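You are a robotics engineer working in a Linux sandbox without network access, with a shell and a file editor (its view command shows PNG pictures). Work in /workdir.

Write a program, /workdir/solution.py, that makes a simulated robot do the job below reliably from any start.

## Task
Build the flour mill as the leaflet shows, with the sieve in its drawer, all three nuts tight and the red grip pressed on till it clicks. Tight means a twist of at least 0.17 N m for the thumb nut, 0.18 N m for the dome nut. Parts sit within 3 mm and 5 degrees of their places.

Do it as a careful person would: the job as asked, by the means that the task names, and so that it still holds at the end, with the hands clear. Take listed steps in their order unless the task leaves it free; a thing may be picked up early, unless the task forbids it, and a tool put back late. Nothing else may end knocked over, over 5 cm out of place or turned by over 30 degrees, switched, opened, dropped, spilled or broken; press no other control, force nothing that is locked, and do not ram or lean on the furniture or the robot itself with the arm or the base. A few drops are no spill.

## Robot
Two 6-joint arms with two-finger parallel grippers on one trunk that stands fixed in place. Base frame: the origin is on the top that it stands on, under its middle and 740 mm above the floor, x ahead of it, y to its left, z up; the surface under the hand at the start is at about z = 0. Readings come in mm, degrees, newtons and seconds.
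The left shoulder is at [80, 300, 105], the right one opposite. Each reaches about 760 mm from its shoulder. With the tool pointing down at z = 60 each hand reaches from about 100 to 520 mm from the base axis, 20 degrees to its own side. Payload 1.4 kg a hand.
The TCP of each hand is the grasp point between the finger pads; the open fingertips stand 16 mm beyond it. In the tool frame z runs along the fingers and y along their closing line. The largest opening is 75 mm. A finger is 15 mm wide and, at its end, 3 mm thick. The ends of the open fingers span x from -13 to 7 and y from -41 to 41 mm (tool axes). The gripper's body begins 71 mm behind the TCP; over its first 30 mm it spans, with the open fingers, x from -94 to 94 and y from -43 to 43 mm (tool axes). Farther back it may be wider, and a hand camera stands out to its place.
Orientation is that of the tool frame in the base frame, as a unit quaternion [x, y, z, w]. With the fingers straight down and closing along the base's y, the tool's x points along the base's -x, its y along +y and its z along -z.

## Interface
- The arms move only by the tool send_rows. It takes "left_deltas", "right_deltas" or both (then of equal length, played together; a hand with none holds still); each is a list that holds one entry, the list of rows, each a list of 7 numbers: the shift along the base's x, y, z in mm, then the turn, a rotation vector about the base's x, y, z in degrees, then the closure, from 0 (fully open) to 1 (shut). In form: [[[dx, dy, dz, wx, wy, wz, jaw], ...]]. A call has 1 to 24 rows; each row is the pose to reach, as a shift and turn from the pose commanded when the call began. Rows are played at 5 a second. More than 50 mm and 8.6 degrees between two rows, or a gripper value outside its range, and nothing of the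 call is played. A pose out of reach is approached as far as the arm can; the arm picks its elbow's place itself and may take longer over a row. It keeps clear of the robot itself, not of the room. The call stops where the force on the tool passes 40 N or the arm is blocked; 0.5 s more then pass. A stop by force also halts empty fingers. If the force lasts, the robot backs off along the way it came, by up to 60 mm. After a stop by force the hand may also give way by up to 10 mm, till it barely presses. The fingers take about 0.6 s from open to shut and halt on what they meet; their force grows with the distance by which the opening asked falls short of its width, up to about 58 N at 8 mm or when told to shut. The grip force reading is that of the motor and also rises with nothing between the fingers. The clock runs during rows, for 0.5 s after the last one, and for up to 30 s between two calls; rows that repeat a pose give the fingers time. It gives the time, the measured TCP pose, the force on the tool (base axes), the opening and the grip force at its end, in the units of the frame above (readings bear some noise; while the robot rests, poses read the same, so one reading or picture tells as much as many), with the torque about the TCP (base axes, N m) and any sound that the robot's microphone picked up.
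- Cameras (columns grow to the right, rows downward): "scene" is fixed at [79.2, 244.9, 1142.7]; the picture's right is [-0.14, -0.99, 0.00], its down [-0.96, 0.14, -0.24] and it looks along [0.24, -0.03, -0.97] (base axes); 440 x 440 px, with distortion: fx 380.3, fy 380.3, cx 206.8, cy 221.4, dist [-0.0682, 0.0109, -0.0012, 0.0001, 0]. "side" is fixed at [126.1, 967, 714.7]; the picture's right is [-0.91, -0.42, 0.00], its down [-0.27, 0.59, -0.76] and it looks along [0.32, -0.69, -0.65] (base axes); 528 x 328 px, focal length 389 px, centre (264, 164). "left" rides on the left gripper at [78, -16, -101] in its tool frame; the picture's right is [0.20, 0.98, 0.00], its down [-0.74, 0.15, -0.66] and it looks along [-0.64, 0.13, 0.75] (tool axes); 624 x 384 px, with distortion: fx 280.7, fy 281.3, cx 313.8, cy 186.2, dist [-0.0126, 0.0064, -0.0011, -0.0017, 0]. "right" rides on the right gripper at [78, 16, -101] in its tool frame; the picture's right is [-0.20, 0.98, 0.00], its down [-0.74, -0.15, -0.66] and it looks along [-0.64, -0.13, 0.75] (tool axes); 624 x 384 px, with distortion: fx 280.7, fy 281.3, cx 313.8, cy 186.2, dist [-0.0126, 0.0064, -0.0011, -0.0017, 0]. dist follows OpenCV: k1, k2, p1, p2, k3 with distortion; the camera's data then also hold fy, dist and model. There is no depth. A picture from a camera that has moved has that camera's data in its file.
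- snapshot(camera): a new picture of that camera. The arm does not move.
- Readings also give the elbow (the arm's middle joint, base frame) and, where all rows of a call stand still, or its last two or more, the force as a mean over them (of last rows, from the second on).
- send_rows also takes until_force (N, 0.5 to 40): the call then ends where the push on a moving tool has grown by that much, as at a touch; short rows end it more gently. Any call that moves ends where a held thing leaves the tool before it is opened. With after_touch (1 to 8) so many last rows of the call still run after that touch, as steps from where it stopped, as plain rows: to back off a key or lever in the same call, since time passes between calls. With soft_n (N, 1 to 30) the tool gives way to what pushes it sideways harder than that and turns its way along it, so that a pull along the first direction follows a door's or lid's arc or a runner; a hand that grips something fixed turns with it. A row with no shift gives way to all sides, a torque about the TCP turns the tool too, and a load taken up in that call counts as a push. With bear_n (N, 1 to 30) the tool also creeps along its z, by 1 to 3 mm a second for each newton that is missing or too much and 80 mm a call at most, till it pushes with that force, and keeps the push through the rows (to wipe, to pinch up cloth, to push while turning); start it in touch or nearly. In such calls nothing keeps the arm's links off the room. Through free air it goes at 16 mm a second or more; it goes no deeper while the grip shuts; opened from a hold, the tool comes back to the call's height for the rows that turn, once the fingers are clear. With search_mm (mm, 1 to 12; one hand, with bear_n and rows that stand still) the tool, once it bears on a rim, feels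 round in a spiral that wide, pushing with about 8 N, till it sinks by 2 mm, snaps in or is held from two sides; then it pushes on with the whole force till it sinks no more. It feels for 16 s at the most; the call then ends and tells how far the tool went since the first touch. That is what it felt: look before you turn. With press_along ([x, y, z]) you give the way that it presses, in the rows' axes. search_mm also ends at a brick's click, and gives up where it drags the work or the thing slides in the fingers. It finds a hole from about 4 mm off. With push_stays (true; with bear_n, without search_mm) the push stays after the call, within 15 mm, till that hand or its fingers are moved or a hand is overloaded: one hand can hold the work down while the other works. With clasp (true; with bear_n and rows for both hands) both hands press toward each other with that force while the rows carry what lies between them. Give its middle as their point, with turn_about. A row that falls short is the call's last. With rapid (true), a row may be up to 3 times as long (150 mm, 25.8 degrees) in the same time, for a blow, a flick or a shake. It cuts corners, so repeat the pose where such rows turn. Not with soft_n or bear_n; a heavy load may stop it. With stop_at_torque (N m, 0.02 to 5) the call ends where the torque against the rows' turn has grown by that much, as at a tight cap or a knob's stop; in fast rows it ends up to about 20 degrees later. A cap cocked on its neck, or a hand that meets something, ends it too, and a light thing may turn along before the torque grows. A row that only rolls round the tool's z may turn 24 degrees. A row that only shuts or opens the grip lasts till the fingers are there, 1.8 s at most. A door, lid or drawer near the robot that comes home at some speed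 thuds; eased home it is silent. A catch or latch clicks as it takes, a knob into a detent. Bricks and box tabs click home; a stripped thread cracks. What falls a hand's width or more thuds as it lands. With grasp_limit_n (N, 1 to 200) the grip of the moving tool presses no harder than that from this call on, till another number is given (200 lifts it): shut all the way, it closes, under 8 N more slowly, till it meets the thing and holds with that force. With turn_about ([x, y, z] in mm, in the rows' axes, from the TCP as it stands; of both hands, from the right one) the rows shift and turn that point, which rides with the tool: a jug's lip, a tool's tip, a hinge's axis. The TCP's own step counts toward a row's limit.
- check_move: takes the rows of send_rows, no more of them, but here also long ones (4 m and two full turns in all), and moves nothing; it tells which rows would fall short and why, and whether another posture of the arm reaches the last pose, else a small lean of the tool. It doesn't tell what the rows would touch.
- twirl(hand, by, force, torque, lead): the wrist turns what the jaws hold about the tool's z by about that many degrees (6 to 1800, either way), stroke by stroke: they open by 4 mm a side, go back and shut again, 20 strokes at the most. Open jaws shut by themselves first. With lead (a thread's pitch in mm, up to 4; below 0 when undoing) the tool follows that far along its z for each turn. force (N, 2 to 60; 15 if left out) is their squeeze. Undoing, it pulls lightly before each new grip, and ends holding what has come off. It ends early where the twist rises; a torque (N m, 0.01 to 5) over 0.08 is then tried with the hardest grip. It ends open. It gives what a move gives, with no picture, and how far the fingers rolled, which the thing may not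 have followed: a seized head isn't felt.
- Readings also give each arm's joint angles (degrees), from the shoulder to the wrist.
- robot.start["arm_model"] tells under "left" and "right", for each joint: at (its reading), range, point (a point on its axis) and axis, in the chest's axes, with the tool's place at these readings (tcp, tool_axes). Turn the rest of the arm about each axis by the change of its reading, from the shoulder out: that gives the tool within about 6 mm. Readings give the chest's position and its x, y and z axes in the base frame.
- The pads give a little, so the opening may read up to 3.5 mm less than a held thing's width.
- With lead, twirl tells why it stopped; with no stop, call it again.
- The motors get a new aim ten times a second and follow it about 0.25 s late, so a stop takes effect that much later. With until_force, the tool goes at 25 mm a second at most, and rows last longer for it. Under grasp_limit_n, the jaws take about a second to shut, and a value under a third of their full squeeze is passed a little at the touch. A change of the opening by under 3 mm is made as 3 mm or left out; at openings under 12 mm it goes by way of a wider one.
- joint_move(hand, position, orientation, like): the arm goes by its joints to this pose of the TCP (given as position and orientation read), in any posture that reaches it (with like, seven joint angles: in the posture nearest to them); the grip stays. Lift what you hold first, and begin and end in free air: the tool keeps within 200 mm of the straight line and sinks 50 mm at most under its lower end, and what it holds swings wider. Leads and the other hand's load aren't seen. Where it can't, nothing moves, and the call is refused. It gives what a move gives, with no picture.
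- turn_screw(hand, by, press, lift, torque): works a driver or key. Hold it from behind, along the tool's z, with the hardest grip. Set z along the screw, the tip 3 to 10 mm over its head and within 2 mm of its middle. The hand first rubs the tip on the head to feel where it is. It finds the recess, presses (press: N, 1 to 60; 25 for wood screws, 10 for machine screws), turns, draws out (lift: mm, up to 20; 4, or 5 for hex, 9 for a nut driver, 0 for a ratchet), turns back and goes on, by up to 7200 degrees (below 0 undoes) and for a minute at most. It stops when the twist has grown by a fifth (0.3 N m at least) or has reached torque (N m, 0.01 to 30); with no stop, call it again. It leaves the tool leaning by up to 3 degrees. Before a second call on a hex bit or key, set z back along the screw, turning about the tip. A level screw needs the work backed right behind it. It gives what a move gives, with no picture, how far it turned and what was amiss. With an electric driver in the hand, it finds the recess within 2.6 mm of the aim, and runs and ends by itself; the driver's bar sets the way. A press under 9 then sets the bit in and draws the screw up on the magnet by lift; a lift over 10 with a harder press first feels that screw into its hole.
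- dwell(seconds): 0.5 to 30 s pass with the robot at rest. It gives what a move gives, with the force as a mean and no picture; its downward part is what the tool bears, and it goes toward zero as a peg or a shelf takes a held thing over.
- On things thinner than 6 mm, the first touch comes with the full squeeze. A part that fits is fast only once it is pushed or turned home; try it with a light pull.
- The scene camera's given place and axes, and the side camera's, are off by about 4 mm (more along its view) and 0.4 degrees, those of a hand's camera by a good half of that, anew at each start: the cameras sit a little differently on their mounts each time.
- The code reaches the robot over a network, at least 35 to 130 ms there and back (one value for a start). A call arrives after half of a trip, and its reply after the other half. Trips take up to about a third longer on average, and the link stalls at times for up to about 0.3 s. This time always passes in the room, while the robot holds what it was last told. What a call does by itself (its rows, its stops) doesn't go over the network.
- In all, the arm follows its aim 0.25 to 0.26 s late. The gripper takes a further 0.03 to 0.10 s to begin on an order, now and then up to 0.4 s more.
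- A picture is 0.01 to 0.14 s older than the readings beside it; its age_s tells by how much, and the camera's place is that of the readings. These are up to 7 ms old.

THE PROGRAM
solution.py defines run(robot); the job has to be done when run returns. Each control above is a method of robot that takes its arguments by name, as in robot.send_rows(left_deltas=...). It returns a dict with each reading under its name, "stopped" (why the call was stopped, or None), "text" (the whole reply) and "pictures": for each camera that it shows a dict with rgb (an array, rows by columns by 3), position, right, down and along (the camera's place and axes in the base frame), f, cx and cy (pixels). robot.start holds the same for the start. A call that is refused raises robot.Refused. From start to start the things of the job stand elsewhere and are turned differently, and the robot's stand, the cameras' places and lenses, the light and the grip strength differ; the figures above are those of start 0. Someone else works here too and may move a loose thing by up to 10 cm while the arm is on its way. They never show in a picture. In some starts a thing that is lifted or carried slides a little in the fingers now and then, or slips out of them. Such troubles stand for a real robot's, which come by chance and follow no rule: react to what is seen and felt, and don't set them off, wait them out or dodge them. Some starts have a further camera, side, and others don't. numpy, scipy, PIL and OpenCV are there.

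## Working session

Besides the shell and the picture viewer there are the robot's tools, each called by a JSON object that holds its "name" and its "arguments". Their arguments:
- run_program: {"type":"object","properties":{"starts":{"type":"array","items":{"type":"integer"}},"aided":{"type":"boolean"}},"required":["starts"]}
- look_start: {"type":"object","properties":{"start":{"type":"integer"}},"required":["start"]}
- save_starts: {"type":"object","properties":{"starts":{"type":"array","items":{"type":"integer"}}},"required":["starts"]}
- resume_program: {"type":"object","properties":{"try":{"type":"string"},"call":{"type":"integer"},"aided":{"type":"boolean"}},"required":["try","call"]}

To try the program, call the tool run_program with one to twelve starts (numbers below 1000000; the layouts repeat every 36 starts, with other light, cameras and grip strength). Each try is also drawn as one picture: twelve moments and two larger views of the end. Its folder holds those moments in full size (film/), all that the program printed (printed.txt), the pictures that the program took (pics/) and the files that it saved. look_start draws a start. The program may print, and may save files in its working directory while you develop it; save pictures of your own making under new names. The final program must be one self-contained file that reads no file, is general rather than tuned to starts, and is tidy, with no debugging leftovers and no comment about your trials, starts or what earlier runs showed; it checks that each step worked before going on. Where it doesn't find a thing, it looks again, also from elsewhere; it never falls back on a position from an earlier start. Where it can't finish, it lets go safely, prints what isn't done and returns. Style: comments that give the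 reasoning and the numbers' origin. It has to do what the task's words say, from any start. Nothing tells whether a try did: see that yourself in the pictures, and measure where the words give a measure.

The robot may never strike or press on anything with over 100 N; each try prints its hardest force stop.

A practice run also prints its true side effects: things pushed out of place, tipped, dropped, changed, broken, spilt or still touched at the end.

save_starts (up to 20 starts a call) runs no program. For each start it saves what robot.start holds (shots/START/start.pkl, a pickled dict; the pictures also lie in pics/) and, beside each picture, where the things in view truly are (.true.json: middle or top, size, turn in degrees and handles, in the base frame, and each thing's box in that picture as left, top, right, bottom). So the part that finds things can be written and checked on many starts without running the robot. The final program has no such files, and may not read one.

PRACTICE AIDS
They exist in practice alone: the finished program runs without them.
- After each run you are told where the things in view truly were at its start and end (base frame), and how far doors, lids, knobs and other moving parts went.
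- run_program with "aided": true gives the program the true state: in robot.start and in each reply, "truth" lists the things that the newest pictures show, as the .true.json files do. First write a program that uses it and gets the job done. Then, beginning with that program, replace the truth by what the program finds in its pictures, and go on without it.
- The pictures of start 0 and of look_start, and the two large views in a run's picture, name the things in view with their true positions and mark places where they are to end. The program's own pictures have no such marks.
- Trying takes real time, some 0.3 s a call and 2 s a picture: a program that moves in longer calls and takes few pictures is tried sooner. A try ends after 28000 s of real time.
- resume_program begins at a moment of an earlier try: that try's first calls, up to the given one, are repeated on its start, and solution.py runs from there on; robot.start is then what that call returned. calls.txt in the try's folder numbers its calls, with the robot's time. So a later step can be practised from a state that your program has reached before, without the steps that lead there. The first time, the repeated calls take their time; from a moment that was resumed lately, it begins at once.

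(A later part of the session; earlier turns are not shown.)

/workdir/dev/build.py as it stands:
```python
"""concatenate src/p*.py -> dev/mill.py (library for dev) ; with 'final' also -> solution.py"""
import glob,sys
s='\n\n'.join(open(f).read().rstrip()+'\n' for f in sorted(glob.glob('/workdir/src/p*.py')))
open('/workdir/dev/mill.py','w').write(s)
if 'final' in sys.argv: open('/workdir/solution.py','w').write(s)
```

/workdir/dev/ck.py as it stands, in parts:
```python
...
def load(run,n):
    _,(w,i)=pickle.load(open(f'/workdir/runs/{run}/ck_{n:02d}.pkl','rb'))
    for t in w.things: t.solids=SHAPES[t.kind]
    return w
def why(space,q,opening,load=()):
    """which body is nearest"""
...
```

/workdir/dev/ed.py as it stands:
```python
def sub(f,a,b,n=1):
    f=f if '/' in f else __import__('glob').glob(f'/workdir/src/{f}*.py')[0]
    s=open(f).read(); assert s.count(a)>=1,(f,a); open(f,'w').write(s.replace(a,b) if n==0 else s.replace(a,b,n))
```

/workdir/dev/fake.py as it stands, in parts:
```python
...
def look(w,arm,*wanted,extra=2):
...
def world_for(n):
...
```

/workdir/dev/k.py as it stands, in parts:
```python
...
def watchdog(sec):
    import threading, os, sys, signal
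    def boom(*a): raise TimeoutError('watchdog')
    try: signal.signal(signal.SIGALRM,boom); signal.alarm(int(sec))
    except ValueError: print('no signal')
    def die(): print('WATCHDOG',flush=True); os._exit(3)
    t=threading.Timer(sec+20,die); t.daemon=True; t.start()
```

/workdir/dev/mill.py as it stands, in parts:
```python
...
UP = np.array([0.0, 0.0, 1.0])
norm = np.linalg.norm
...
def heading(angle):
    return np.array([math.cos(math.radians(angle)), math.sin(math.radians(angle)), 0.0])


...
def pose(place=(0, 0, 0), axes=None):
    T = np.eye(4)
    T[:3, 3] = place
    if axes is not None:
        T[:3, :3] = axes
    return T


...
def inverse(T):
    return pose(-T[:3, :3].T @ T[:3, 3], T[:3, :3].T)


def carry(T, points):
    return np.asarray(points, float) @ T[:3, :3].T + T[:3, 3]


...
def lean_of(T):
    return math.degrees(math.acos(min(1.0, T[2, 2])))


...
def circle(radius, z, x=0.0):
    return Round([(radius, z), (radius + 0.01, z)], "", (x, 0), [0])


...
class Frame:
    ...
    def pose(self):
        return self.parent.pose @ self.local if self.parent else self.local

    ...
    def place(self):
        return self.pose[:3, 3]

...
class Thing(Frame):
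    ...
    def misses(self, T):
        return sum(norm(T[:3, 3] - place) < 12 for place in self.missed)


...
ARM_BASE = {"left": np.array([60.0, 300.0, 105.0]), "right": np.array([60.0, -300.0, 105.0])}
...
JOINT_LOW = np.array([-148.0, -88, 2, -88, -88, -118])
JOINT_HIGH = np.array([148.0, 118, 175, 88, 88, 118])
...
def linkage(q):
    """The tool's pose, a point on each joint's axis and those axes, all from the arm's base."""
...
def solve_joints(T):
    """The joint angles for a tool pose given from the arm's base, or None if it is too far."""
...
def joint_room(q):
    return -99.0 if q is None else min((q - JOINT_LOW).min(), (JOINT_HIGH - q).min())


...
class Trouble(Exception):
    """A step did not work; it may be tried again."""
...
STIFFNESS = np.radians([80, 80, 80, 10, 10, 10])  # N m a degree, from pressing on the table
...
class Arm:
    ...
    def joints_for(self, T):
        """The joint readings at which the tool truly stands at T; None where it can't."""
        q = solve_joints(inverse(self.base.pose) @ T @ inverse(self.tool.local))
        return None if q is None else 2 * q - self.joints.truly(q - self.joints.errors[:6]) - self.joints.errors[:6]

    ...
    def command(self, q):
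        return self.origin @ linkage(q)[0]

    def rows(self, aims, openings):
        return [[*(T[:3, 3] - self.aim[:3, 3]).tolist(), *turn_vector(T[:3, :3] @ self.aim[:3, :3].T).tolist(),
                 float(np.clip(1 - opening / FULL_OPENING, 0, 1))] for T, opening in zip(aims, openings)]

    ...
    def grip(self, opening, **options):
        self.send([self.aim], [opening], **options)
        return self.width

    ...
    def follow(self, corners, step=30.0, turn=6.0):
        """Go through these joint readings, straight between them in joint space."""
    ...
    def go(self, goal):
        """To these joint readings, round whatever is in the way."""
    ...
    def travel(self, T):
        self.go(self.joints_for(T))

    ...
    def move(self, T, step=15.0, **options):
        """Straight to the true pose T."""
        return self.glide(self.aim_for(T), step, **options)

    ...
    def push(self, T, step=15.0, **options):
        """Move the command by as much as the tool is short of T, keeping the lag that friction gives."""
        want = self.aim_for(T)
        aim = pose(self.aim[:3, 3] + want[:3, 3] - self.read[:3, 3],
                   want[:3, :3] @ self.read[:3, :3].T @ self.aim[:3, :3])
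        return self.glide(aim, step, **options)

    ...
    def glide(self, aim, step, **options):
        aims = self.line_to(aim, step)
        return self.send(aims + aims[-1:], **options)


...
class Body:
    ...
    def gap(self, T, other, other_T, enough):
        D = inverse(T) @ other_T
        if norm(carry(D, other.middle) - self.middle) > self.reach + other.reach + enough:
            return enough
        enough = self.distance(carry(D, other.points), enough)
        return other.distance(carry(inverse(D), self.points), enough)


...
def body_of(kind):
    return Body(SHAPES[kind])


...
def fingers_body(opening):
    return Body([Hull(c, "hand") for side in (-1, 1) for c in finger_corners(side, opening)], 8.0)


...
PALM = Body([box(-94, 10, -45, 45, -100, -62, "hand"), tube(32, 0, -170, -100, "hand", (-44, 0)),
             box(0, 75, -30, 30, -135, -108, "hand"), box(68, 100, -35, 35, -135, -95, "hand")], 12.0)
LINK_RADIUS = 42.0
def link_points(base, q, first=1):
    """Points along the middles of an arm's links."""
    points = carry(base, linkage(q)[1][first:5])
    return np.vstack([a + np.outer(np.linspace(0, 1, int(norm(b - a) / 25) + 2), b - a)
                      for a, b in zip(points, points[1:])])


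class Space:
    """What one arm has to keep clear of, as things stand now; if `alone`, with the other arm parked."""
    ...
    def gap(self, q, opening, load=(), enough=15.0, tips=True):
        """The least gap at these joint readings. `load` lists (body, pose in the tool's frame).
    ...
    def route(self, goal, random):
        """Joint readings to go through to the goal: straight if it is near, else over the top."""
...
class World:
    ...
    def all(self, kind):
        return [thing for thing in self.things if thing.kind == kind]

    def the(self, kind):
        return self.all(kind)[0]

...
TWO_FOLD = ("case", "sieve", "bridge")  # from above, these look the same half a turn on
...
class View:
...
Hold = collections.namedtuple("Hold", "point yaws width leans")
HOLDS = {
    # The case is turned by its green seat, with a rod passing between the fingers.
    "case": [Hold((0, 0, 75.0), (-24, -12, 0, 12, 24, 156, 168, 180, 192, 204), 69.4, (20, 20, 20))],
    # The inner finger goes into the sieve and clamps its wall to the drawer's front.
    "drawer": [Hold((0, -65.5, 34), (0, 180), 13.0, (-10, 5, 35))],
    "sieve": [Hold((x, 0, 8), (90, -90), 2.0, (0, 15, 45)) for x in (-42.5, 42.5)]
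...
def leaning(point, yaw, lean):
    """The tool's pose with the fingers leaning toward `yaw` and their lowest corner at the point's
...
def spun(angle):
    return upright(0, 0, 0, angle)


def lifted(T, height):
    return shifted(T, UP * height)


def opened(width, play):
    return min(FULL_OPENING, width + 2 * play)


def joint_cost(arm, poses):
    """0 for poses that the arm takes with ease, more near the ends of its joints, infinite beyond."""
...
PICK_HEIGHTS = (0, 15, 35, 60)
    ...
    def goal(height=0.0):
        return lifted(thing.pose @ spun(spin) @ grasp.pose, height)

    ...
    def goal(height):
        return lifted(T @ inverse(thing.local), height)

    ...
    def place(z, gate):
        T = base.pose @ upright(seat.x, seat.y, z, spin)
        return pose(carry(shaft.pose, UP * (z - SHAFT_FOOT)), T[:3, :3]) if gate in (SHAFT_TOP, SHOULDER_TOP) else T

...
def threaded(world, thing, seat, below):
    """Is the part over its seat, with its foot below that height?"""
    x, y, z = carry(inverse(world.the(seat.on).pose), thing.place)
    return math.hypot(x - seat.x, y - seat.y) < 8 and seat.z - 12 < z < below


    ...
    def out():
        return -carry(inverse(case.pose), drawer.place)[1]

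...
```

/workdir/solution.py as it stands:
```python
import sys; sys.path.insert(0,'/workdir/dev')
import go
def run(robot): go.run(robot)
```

```bash
cd /workdir; export PYTHONPATH=$PYTHONPATH:/workdir/tmp:/workdir/dev:/workdir/src OMP_NUM_THREADS=1; cat > tmp/e1.py <<'EOF'
from ed import sub
# --- misses
sub('p30','''    def misses(self, T):
        return sum(norm(T[:3, 3] - place) < 12 for place in self.missed)''','''    def misses(self, place):
        return sum(norm(place - missed) < 12 for missed in self.missed)''')
sub('p62','t.misses(offer[2])','t.misses(offer[2][:3, 3])')
sub('p70','thing.misses(thing.pose)','thing.misses(thing.place)')
# --- load compensation
sub('p50','''SLACK = np''','''WEIGHTS = {"ring": 2.7, "drawer": 1.7, "crank": 1.2, "hopper": 1.0, "shaft": 1.0}  # N, as the arm feels them
SLACK = np''')
sub('p50','''        """Open by so much a side. An aim that lies below what the load rests on is first taken back,
        or the hand would sink by as much."""
        self.held = None
        self.glide(lifted(self.aim, max(0.0, self.read[2, 3] - self.aim[2, 3] - 1)), 5)
''','''        """Open by so much a side. First the strain is taken off the arm, or the freed hand would spring."""
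        self.held = None
        self.glide(self.read, 6)
''')
sub('p50','''        stopped = self.follow(Space(self).route(goal, self.world.random), *pace)''','''        stopped = self.follow(map(self.laden, Space(self).route(goal, self.world.random)), *pace)''')
sub('p50','''        return self.glide(self.aim_for(T), step, **options)

    def withdraw''','''        return self.glide(self.command(self.laden(self.reachable(T))), step, **options)

    def withdraw''')
sub('p50','''    def aim_for(self, T):
        q = self.joints_for(T)
        if joint_room(q) < 0.3:
            raise Trouble("out of reach")
        return self.command(q)
''','''    def reachable(self, T):
        q = self.joints_for(T)
        if joint_room(q) < 0.3:
            raise Trouble("out of reach")
        return q

    def aim_for(self, T):
        return self.command(self.reachable(T))

    def laden(self, q):
        """The joint aims that bring the arm to q in spite of its load's weight."""
        if not self.held:
            return q
        middle = carry(self.held.local, body_of(self.held.kind).middle)
        return straining(q, middle, UP * WEIGHTS.get(self.held.kind, 0.0))

    def strain(self):
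        """How far the command lies beyond the tool, but for what the load's weight explains."""
        return (self.aim - self.command(self.laden(self.joints.read)))[:3, 3]
''')
sub('p50','''        """The aim moved so far on that a point of the tool, if it is stopped, bears with just this force.
        Aiming along the force instead would push sideways too, as the wrist gives more than the arm."""
        q = solve_joints(inverse(self.origin) @ aim)
        if q is None:
            raise Trouble("out of reach")
        tool, points, axes = linkage(q)
        torques = np.cross(axes, carry(tool, point) - points) @ force / 1000
        return self.command(np.clip(q + torques / STIFFNESS, JOINT_LOW, JOINT_HIGH))
''','''        q = solve_joints(inverse(self.origin) @ aim)
        if q is None:
            raise Trouble("out of reach")
        return self.command(straining(q, point, force))
''')
sub('p50','''def read_pose(''','''def straining(q, point, force):
    """Joint aims so far beyond q that a point of the tool, if it is stopped, bears with just this force.
    Aiming along the force instead would push sideways too, as the wrist gives more than the arm."""
    tool, points, axes = linkage(q)
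    torques = np.cross(axes, carry(tool, point) - points) @ force / 1000
    return np.clip(q + torques / STIFFNESS, JOINT_LOW, JOINT_HIGH)


def read_pose(''')
sub('p50','''        self.go(self.joints_for(T))''','''        self.go(self.reachable(T))''')
sub('p50','''        if joint_room(goal) < 0.3:
            raise Trouble("out of reach")
        pace''','''        pace''')
# --- approach heights
sub('p70','PICK_HEIGHTS = (0, 15, 35, 60)','PICK_HEIGHTS = (0, 15, 35)')
sub('p70','''    arm.grip(opened(grasp.width, 8))
    arm.travel(goal(heights[0]))
    if not world.look(arm, thing):
        arm.move(goal(heights[0] - 12))''','''    arm.grip(opened(grasp.width, 8))
    space, qs = Space(arm), {height: arm.joints_for(goal(height)) for height in (60, 48)}
    top = next((h for h, q in qs.items() if joint_room(q) > 3 and space.gap(q, arm.width) > 6), PICK_HEIGHTS[-1])
    arm.travel(goal(top))
    if not world.look(arm, thing):
        arm.move(goal(top - 10))''')
sub('p70','for height in heights[1:]:','for height in heights:')
sub('p70','(PICK_HEIGHTS[-1], 22, 3)','(22, 3)')
sub('p70','measuring it again from each of the heights','measuring it from above and again from each of the heights')
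sub('p87','(40, 20, 8)','(20, 8)')
sub('p90','(60, 25, 10)','(25, 10)')
# --- sieve
sub('p70','Hold((x, 0, 8), (90','Hold((x, 0, 10), (90')
sub('p70','Hold((0, y, 8), (0, 180)','Hold((0, y, 10), (0, 180)')
sub('p80','on="drawer", drop=20','on="drawer", drop=14')
sub('p80','''    x, y, z = carry(inverse(world.the(seat.on).pose), thing.place)
''','''    T = inverse(world.the(seat.on).pose) @ thing.pose
    x, y, z = T[:3, 3]
    if thing.kind in TWO_FOLD:  # such a wide part may be down at one end only
        z += 50 * math.sin(math.radians(lean_of(T)))
''')
sub('p80','''        if not threaded(world, thing, seat, z + 1):
            arm.push(goal(z, gate), step=5, until_force=7)
        return threaded(world, thing, seat, z + 4.5)
''','''        """Step by step, since the joints' friction would set off a stop by force that is fine enough.
        If something is in the way, the soft arm bears on it with about half a newton for each mm."""
        for _ in range(10):
            height = carry(inverse(base.pose), thing.place)[2]
            if height < z + 2 or arm.strain()[2] < -12:
                break
            arm.push(goal(max(z, height - 20), gate), step=7)
        return threaded(world, thing, seat, z + 4.5)
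''')
EOF
python tmp/e1.py; cat tmp/ed.py | head -20; python dev/build.py
cat > tmp/t2.py <<'EOF'
from fake import *
from ck import why
import collections
World.note=lambda s,*a:None
for n,kind,xy in [(3,'thumb nut',(497,58)),(8,'thumb nut',(111,-210)),(15,'thumb nut',(141,-281)),(32,'cone',(149,316))]:
    w=world_for(n); t=min(w.all(kind),key=lambda t:norm(t.place[:2]-xy)); print(n,kind,t.place)
    for a in w.arms.values():
        sp=Space(a,[t],alone=True); res=[]
        for lean in range(-40,66,5):
            g=leaning(HOLDS[kind][0].point,0,lean)
            for spin in range(0,360,10):
                c,qs=joint_cost(a,[lifted(t.pose@spun(spin)@g,h) for h in PICK_HEIGHTS])
                if c<1e9:
                    gaps=[sp.gap(q,opened(HOLDS[kind][0].width,8),tips=False) for q in qs]; res.append((min(gaps),lean,spin,qs[int(np.argmin(gaps))]))
        res.sort(key=lambda r:-r[0]); print('  ',a.side,len(res))
        for r in res[:3]: print('     ',round(r[0],1),r[1:3],r[3],[x for x in why(sp,r[3],opened(HOLDS[kind][0].width,8)) if x[1:]!=('fingers','table')])
EOF
python tmp/t2.py
```

```text
3 thumb nut [497.3  58.4   0. ]
   left 221
      -1.2 (15, 0) [-29.1  51.4  52.6  61.8   7.3  28.2] [(-1.2, 'palm', 'case'), (11.4, 'fingers', 'case')]
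      -1.2 (15, 350) [-29.   50.9  53.6  60.3   4.9  18.4] [(-1.2, 'palm', 'case'), (8.7, 'fingers', 'case')]
      -4.6 (20, 260) [-26.9  53.5  48.6  71.  -19.2 -72.1] [(-4.6, 'palm', 'case'), (-3.1, 'fingers', 'case')]
   right 109
      -7.6 (25, 50) [38.7 59.8 38.5 55.9  4.8 10.3] [(-7.6, 'palm', 'shaft'), (-7.5, 'palm', 'case'), (-7.2, 'fingers', 'case')]
      -7.9 (35, 90) [33.8 58.8 41.9 56.9 28.6 50.7] [(-7.9, 'palm', 'case'), (-3.7, 'fingers', 'case')]
      -8.0 (40, 90) [32.4 54.2 52.2 48.2 33.  50.3] [(-8.0, 'palm', 'case'), (-3.2, 'fingers', 'case'), (-1.2, 'palm', 'hopper')]
8 thumb nut [ 111.1 -210.1    0. ]
   left 198
      3.3 (40, 200) [-75.3  56.2  47.2  71.3 -40.  -83.2] [(3.3, 'fingers', 'robot'), (8.3, 'palm', 'spacer')]
      3.3 (-25, 20) [-71.2  57.7  49.6  71.2 -25.2  91.3] [(3.3, 'fingers', 'robot'), (7.8, 'palm', 'otherarm')]
      3.3 (-30, 20) [-69.8  58.3  50.8  70.1 -30.2  89.8] [(3.3, 'fingers', 'robot'), (11.7, 'fingers', 'cone')]
   right 429
      2.6 (-20, 350) [ 25.3 -14.  139.9  70.5  11.5 -33.6] [(2.6, 'palm', 'own'), (26.0, 'palm', 'bridge'), (26.0, 'palm', 'bush')]
      2.2 (-25, 350) [ 22.9  -3.8 143.6  61.5  13.4 -30.4] [(2.2, 'palm', 'own'), (2.9, 'fingers', 'robot')]
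      1.0 (-35, 340) [ 13.1   4.8 142.8  62.8  18.4 -28.1] [(1.0, 'fingers', 'robot'), (1.0, 'palm', 'own')]
15 thumb nut [ 141. -281.    0.]
   left 88
      -3.2 (-40, 290) [-67.8  68.3  36.8  62.4 -38.9 107.8] [(-3.2, 'palm', 'ring'), (4.5, 'palm', 'table')]
      -4.8 (50, 150) [-77.3  41.8  82.4   7.7 -20.2 -18. ] [(-4.8, 'palm', 'ring'), (1.1, 'palm', 'table')]
      -5.6 (40, 130) [-76.2  56.5  40.6  52.2 -28.6 -40.2] [(-5.6, 'palm', 'otherarm'), (19.7, 'palm', 'ring'), (26.0, 'palm', 'bridge')]
   right 406
      -11.5 (-40, 290) [ 27.9  15.1 131.   73.6  -5.2   6.3] [(-11.5, 'palm', 'own'), (4.5, 'palm', 'ring'), (10.0, 'fingers', 'ring')]
      -11.8 (-25, 340) [ 56.5  -7.7 147.1  62.6 -12.1  27.1] [(-11.8, 'palm', 'own'), (15.1, 'fingers', 'thumb nut')]
      -12.2 (-40, 280) [ 21.4  12.5 128.5  78.9  -3.    3.5] [(-12.2, 'palm', 'own'), (15.3, 'palm', 'ring'), (26.0, 'palm', 'bridge')]
32 cone [148.5 316.5   0. ]
   left 419
      -6.6 (-20, 80) [ 47.9 -11.7 147.3  61.4 -10.5  30.5] [(-6.6, 'palm', 'own'), (11.8, 'fingers', 'thumb nut')]
      -6.8 (-30, 90) [ 58.5  -2.4 146.1  62.5 -15.2  28. ] [(-6.8, 'palm', 'own'), (5.1, 'palm', 'drawer')]
      -8.6 (-25, 300) [-29.8  -6.  145.7  62.1  12.4 -27.8] [(-8.6, 'palm', 'own'), (3.3, 'fingers', 'bush')]
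   right 56
      -1.8 (50, 120) [74.7 57.1 53.  28.6 33.2 33. ] [(-1.8, 'palm', 'otherarm'), (0.7, 'palm', 'table')]
      -6.0 (50, 110) [76.2 52.3 63.1 18.6 25.3 23.3] [(-6.0, 'palm', 'otherarm'), (0.7, 'palm', 'table')]
      -8.3 (50, 100) [78.1 49.4 69.1 12.3 16.7 14.5] [(-8.3, 'palm', 'otherarm'), (0.7, 'palm', 'table')]cat: tmp/ed.py: No such file or directory
```

```bash
cd /workdir; cat > dev/x_self.py <<'EOF'
from h import *
def run(robot):
    watchdog(400)
    w=World(robot); arm=w.builder; rng=np.random.default_rng(1); out=[]
    sp=Space(arm)
    for k in range(20000):
        if len(out)>=150: break
        r=rng.uniform(75,150); az=rng.uniform(-20,20); p=arm.origin[:3,3]*(1,1,0)+heading(az)*r+UP*rng.choice([2,17,37])
        T=leaning(p,az+rng.uniform(-120,120),rng.uniform(-45,30)); q=solve_joints(inverse(arm.origin)@T)
        if joint_room(q)<3: continue
        links=link_points(arm.origin,q); own=np.vstack([arm.origin[:3,3]-np.outer((0,35,70),UP),links[:9]]); hand=carry(T,PALM.points)
        D=cdist(hand,own); g=D.min()-LINK_RADIUS; i,j=np.unravel_index(D.argmin(),D.shape)
        if not -22<g<20: continue
        rep=robot.check_move(left_deltas=[arm.rows([T],[45])])
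        out.append((g,q,T,rep['text'],PALM.points[i],j))
    pickle.dump(out,open('self.pkl','wb'))
EOF
cat > solution.py <<'EOF'
import sys; sys.path.insert(0,'/workdir/dev')
import x_self
def run(robot): x_self.run(robot)
EOF
```

```text
(no output)
```

{"name": "run_program", "arguments": {"starts": [32], "aided": true}}

```text
start 32: the program ran to its end; ended at 10 s after 150 calls; force stops 0; side effects: none; picture: runs/045_start32/film.png
truly, at the start (base frame, mm): mill case middle [434.0, 469.0, 85.0], turned 2.0 degrees; flour drawer middle [147.0, 531.0, 24.0], turned 70.0 degrees; flour sieve middle [424.0, 638.0, 10.0], turned -79.0 degrees; mill shaft middle [458.0, 271.0, 72.0], turned -84.0 degrees; grinding cone middle [150.0, 313.0, 13.0], turned 163.0 degrees; grinding ring middle [266.0, 391.0, 14.0], turned -149.0 degrees; mill hopper middle [428.0, 133.0, 23.0], turned 27.0 degrees; pillar middle [347.0, 259.0, 41.0], turned -84.0 degrees; pillar middle [403.0, 265.0, 41.0], turned -84.0 degrees; bridge bar middle [177.0, 688.0, 5.0], turned 163.0 degrees; bearing bush middle [174.0, 250.0, 9.0], turned -135.0 degrees; copper spacer middle [177.0, 105.0, 5.0], turned 7.0 degrees; crank middle [311.0, 604.0, 12.0], turned -93.0 degrees; thumb nut middle [206.0, 318.0, 6.0], turned 66.0 degrees; thumb nut middle [129.0, 417.0, 6.0], turned -149.0 degrees; dome nut middle [262.0, 300.0, 12.0], turned 40.0 degrees
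truly, at the end (base frame, mm): mill case middle [434.0, 469.0, 85.0], turned 2.0 degrees; flour drawer middle [147.0, 531.0, 24.0], turned 70.0 degrees; flour sieve middle [424.0, 638.0, 10.0], turned -79.0 degrees; mill shaft middle [458.0, 271.0, 72.0], turned -84.0 degrees; grinding cone middle [150.0, 313.0, 13.0], turned 163.0 degrees; grinding ring middle [266.0, 391.0, 14.0], turned -149.0 degrees; mill hopper middle [428.0, 133.0, 23.0], turned 27.0 degrees; pillar middle [347.0, 259.0, 41.0], turned -84.0 degrees; pillar middle [403.0, 265.0, 41.0], turned -84.0 degrees; bridge bar middle [177.0, 688.0, 5.0], turned 163.0 degrees; bearing bush middle [174.0, 250.0, 9.0], turned -135.0 degrees; copper spacer middle [177.0, 105.0, 5.0], turned 7.0 degrees; crank middle [311.0, 604.0, 12.0], turned -93.0 degrees; thumb nut middle [206.0, 318.0, 6.0], turned 66.0 degrees; thumb nut middle [129.0, 417.0, 6.0], turned -149.0 degrees; dome nut middle [262.0, 300.0, 12.0], turned 40.0 degrees
```

```bash
cd /workdir; export PYTHONPATH=$PYTHONPATH:/workdir/tmp:/workdir/dev:/workdir/src OMP_NUM_THREADS=1; cat > solution.py <<'EOF'
import sys; sys.path.insert(0,'/workdir/dev')
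import go
def run(robot): go.run(robot)
EOF
python - <<'EOF'
import pickle,re,collections,numpy as np
np.set_printoptions(precision=0,suppress=True)
L=sorted(pickle.load(open('runs/045_start32/self.pkl','rb')),key=lambda x:x[0])
C=collections.defaultdict(list)
for g,q,T,t,p,j in L: C[re.sub(r'[-\d.]+','#',t)[:260]].append((round(g),int(j)))
for k,v in C.items(): print(repr(k),len(v)); print('   ',' '.join(f'{a}/{b}' for a,b in v))
EOF
```

```text
'every row is in reach' 68
    -21/5 -19/6 -19/6 -18/6 -15/3 -14/3 -14/6 -13/6 -11/4 -11/3 -11/6 -10/6 -9/4 -6/5 -6/6 -6/6 -6/6 -6/6 -4/5 -4/7 -3/6 -2/5 -1/4 1/4 1/7 1/6 1/5 1/6 3/5 4/7 4/5 5/4 6/6 6/3 7/5 7/5 7/3 8/6 8/7 8/7 8/3 8/4 9/7 9/6 10/4 11/5 11/4 11/7 12/6 13/7 13/6 14/3 14/3 15/7 16/3 16/7 16/7 16/6 16/6 17/7 17/5 18/3 19/3 19/3 19/3 20/8 20/3 20/5
"left hand would fall short: row # (row #: the arm would meet the robot's body; short by # mm and # degrees; no clear posture reaches the last pose from here; it does with the tool turned by [#, #, #] degrees about the base axes)" 61
    -21/4 -20/3 -20/7 -18/4 -17/4 -17/5 -17/5 -15/5 -15/3 -13/4 -13/5 -13/3 -12/4 -10/4 -10/4 -9/3 -9/6 -8/5 -7/3 -7/3 -7/5 -7/5 -7/3 -5/5 -5/3 -5/5 -4/3 -4/3 -4/3 -4/3 -3/5 -1/3 0/3 0/3 0/3 0/3 0/3 2/7 3/3 3/3 4/6 4/3 5/3 7/3 7/3 7/3 8/3 10/3 12/3 12/3 12/3 14/3 14/3 14/3 15/3 15/3 16/3 16/3 17/3 18/3 18/3
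"left hand would fall short: row # (row #: the arm would meet the robot's body; short by # mm and # degrees; no clear posture reaches the last pose from here)" 21
    -18/3 -18/3 -18/3 -18/3 -16/3 -15/3 -15/3 -15/3 -14/3 -14/3 -12/3 -11/3 -7/3 -5/3 -5/3 -4/3 -4/3 -2/3 -1/3 -1/3 0/3
```

```bash
cd /workdir; export PYTHONPATH=$PYTHONPATH:/workdir/tmp:/workdir/dev:/workdir/src OMP_NUM_THREADS=1; cat > tmp/t3.py <<'EOF'
from ck import *
L=pickle.load(open('/workdir/runs/045_start32/self.pkl','rb')); O=pose(ARM_BASE['left'])
im=np.full((520,1500,3),255,np.uint8)
rows=[]
for g,q,T,t,p,j in L:
    bad='body' in t
    # shoulder and base axis in the tool frame
    sh=carry(inverse(T),carry(O,linkage(q)[1][1])); rows.append((bad,sh,q,g,p,j))
for k,(a,b) in enumerate([(0,1),(0,2),(1,2)]):
    def px(P): return (int(250+500*k+P[a]*1.3),int(300+P[b]*1.3)) if b==1 else (int(250+500*k+P[a]*1.3),int(330+P[b]*1.3))
    for P in np.vstack([PALM.points,fingers_body(45).points]): cv2.circle(im,px(P),1,(170,170,170),-1)
    for bad,sh,q,g,p,j in rows: cv2.circle(im,px(sh),3,(0,0,255) if bad else (0,160,0),-1)
cv2.imwrite('/workdir/tmp/m.png',im)
for bad,sh,q,g,p,j in sorted(rows,key=lambda r:r[3]):
    if (bad and g>8) or (not bad and g<-8): print(bad,round(g),j,p,sh,q)
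EOF
python tmp/t3.py
```

```text
False -21 5 [100.  35. -95.] [ 92.8  50.5 -48.3] [ -0.9  -6.8 138.1  64.5  -4.8  16.4]
False -19 6 [100.  35. -95.] [ 90.3  36.1 -23.8] [ 35.8  10.4 134.   71.4  -6.3   8.6]
False -19 6 [100.   17.5 -95. ] [ 91.1  20.4 -27.1] [ -1.8   7.2 135.1  70.7  -3.4   5.2]
False -18 6 [ 100.    35.  -101.7] [ 61.2  59.1 -46.7] [ 31.5   1.1 141.2  68.8 -11.3  17.9]
False -15 3 [ 73.3  35.  -95. ] [ 74.5  61.7 -96.9] [  6.8 -35.7 149.1  52.7   9.   32.2]
False -14 3 [  68.   35. -115.] [  63.6   62.1 -110.3] [ -0.6 -36.7 153.   49.7   9.8  34.5]
False -14 6 [100. -35. -95.] [ 84.4 -50.1 -13.2] [-14.1   2.1 131.8  74.2   7.2 -13.2]
False -13 6 [100. -35. -95.] [ 97.8 -35.2 -20.4] [-31.3  10.6 132.2  71.4   5.7  -8.2]
False -11 4 [100.  35. -95.] [121.7  43.8 -63.2] [  5.8 -10.3 136.8  58.3  -1.2  14.1]
False -11 3 [  68.   35. -115.] [  68.4   65.3 -108.5] [-11.3 -33.7 151.7  49.5   8.6  34. ]
False -11 6 [ 100.    35.  -101.7] [ 79.2  59.1 -34.1] [ 30.4 -12.2 136.5  69.1  -5.2  20.6]
False -10 6 [100.   17.5 -95. ] [91.9 22.6 -9.1] [ 14.5   3.  130.9  74.8  -3.2   5.8]
False -9 4 [100.  35. -95.] [120.8  46.2 -58.3] [ 23.8  -8.4 135.9  59.6  -1.8  14.5]
True 10 3 [ 10.  -45.  -93.7] [ 10.2 -97.  -87.6] [-39.  -23.3 150.8  58.7   8.8 -54.5]
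True 12 3 [-18.9 -45.  -62. ] [-21.5 -97.1 -47.2] [  27.2  -29.9  142.9   77.6  -26.2 -113. ]
True 12 3 [-18.9 -45.  -62. ] [-22.5 -97.  -46.7] [  16.9  -30.1  142.9   77.5  -25.6 -112.7]
True 12 3 [ 10.  45. -62.] [ 40.4  88.4 -49.7] [ 33.1 -24.7 141.8  67.   -3.8  42.7]
True 14 3 [  4.2 -45.  -62. ] [  4.7 -99.9 -53.3] [-25.5 -34.2 143.9  67.9  -6.8 -71. ]
True 14 3 [ -7.3 -45.  -62. ] [ -9.1 -99.  -76.6] [-57.   -8.  148.4  68.3  29.3 -41.9]
True 14 3 [ -7.3 -45.  -62. ] [  -6.  -100.4  -54.2] [-33.  -30.3 144.6  68.1   5.1 -63.9]
True 15 3 [-30.4 -45.  -62. ] [ -24.8 -101.3  -56.3] [-22.6 -32.2 145.6  68.4   5.8 -73. ]
True 15 3 [ 10. -45. -62.] [  13.  -102.   -57.3] [ 12.9 -34.9 143.8  67.2 -14.7 -75. ]
True 16 3 [ 10.  45. -81.] [ 41.   93.9 -77.2] [ 63.4  -4.  146.3  60.6 -17.3  35.2]
True 16 3 [ 10. -45. -62.] [ 31.7 -98.2 -52.8] [ -9.6 -27.8 142.2  65.8   0.3 -52.1]
True 17 3 [ -53.6  -45.  -100. ] [ -47.8 -101.7  -85. ] [-26.2 -31.3 151.5  61.5  12.2 -82.2]
True 18 3 [ 10.  45. -62.] [ 27.8  99.5 -44.9] [ 59.   -0.7 140.   71.6 -21.4  31.4]
True 18 3 [ 10.  -45.  -68.3] [  10.8 -105.3  -72.2] [-37.  -22.8 146.7  61.9   8.5 -55.7]
```

View /workdir/tmp/m.png

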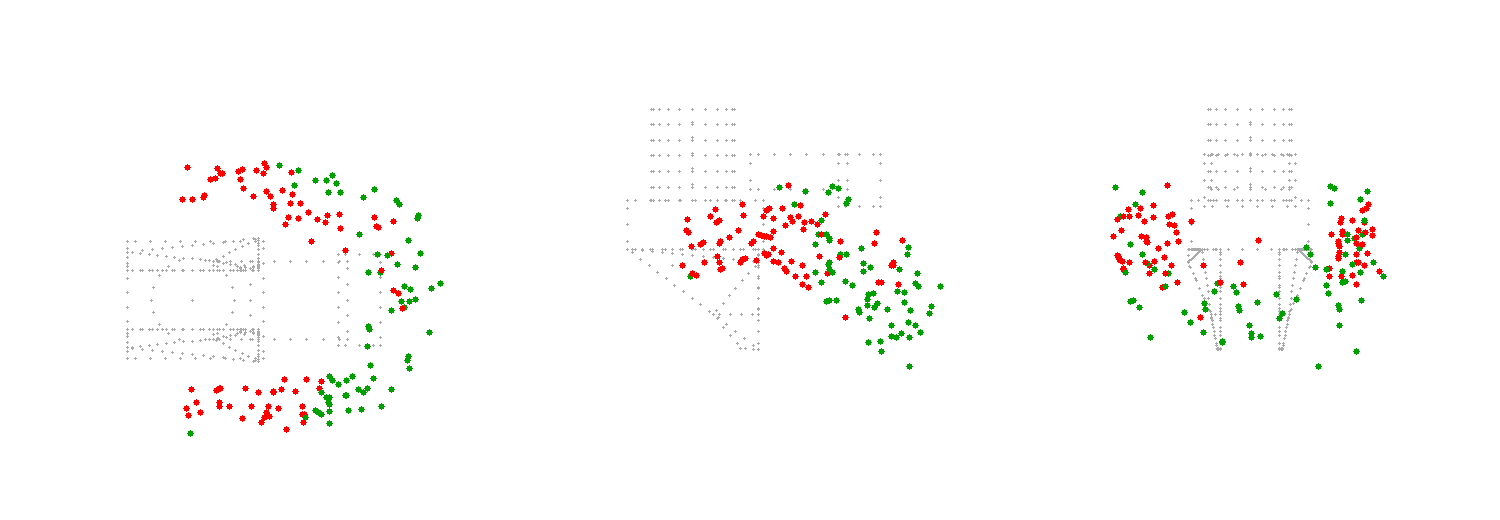

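```bash
cd /workdir; ls; wc -l src/*.py; cat solution.py
```

```text
dev
log.txt
old
ov
pics
runs
shots
solution.py
src
start0
tmp
    15 src/p00_head.py
   256 src/p10_geom.py
   117 src/p20_models.py
   176 src/p30_frames.py
   266 src/p40_vision.py
   217 src/p50_arm.py
   149 src/p55_clear.py
   149 src/p60_world.py
   276 src/p62_find.py
    88 src/p64_survey.py
   206 src/p70_handle.py
   131 src/p75_fetch.py
   217 src/p80_fit.py
   111 src/p82_drawer.py
   124 src/p85_screw.py
   114 src/p87_crank.py
   146 src/p90_site.py
    70 src/p95_run.py
  2828 total
import sys; sys.path.insert(0,'/workdir/dev')
import go
def run(robot): go.run(robot)
```

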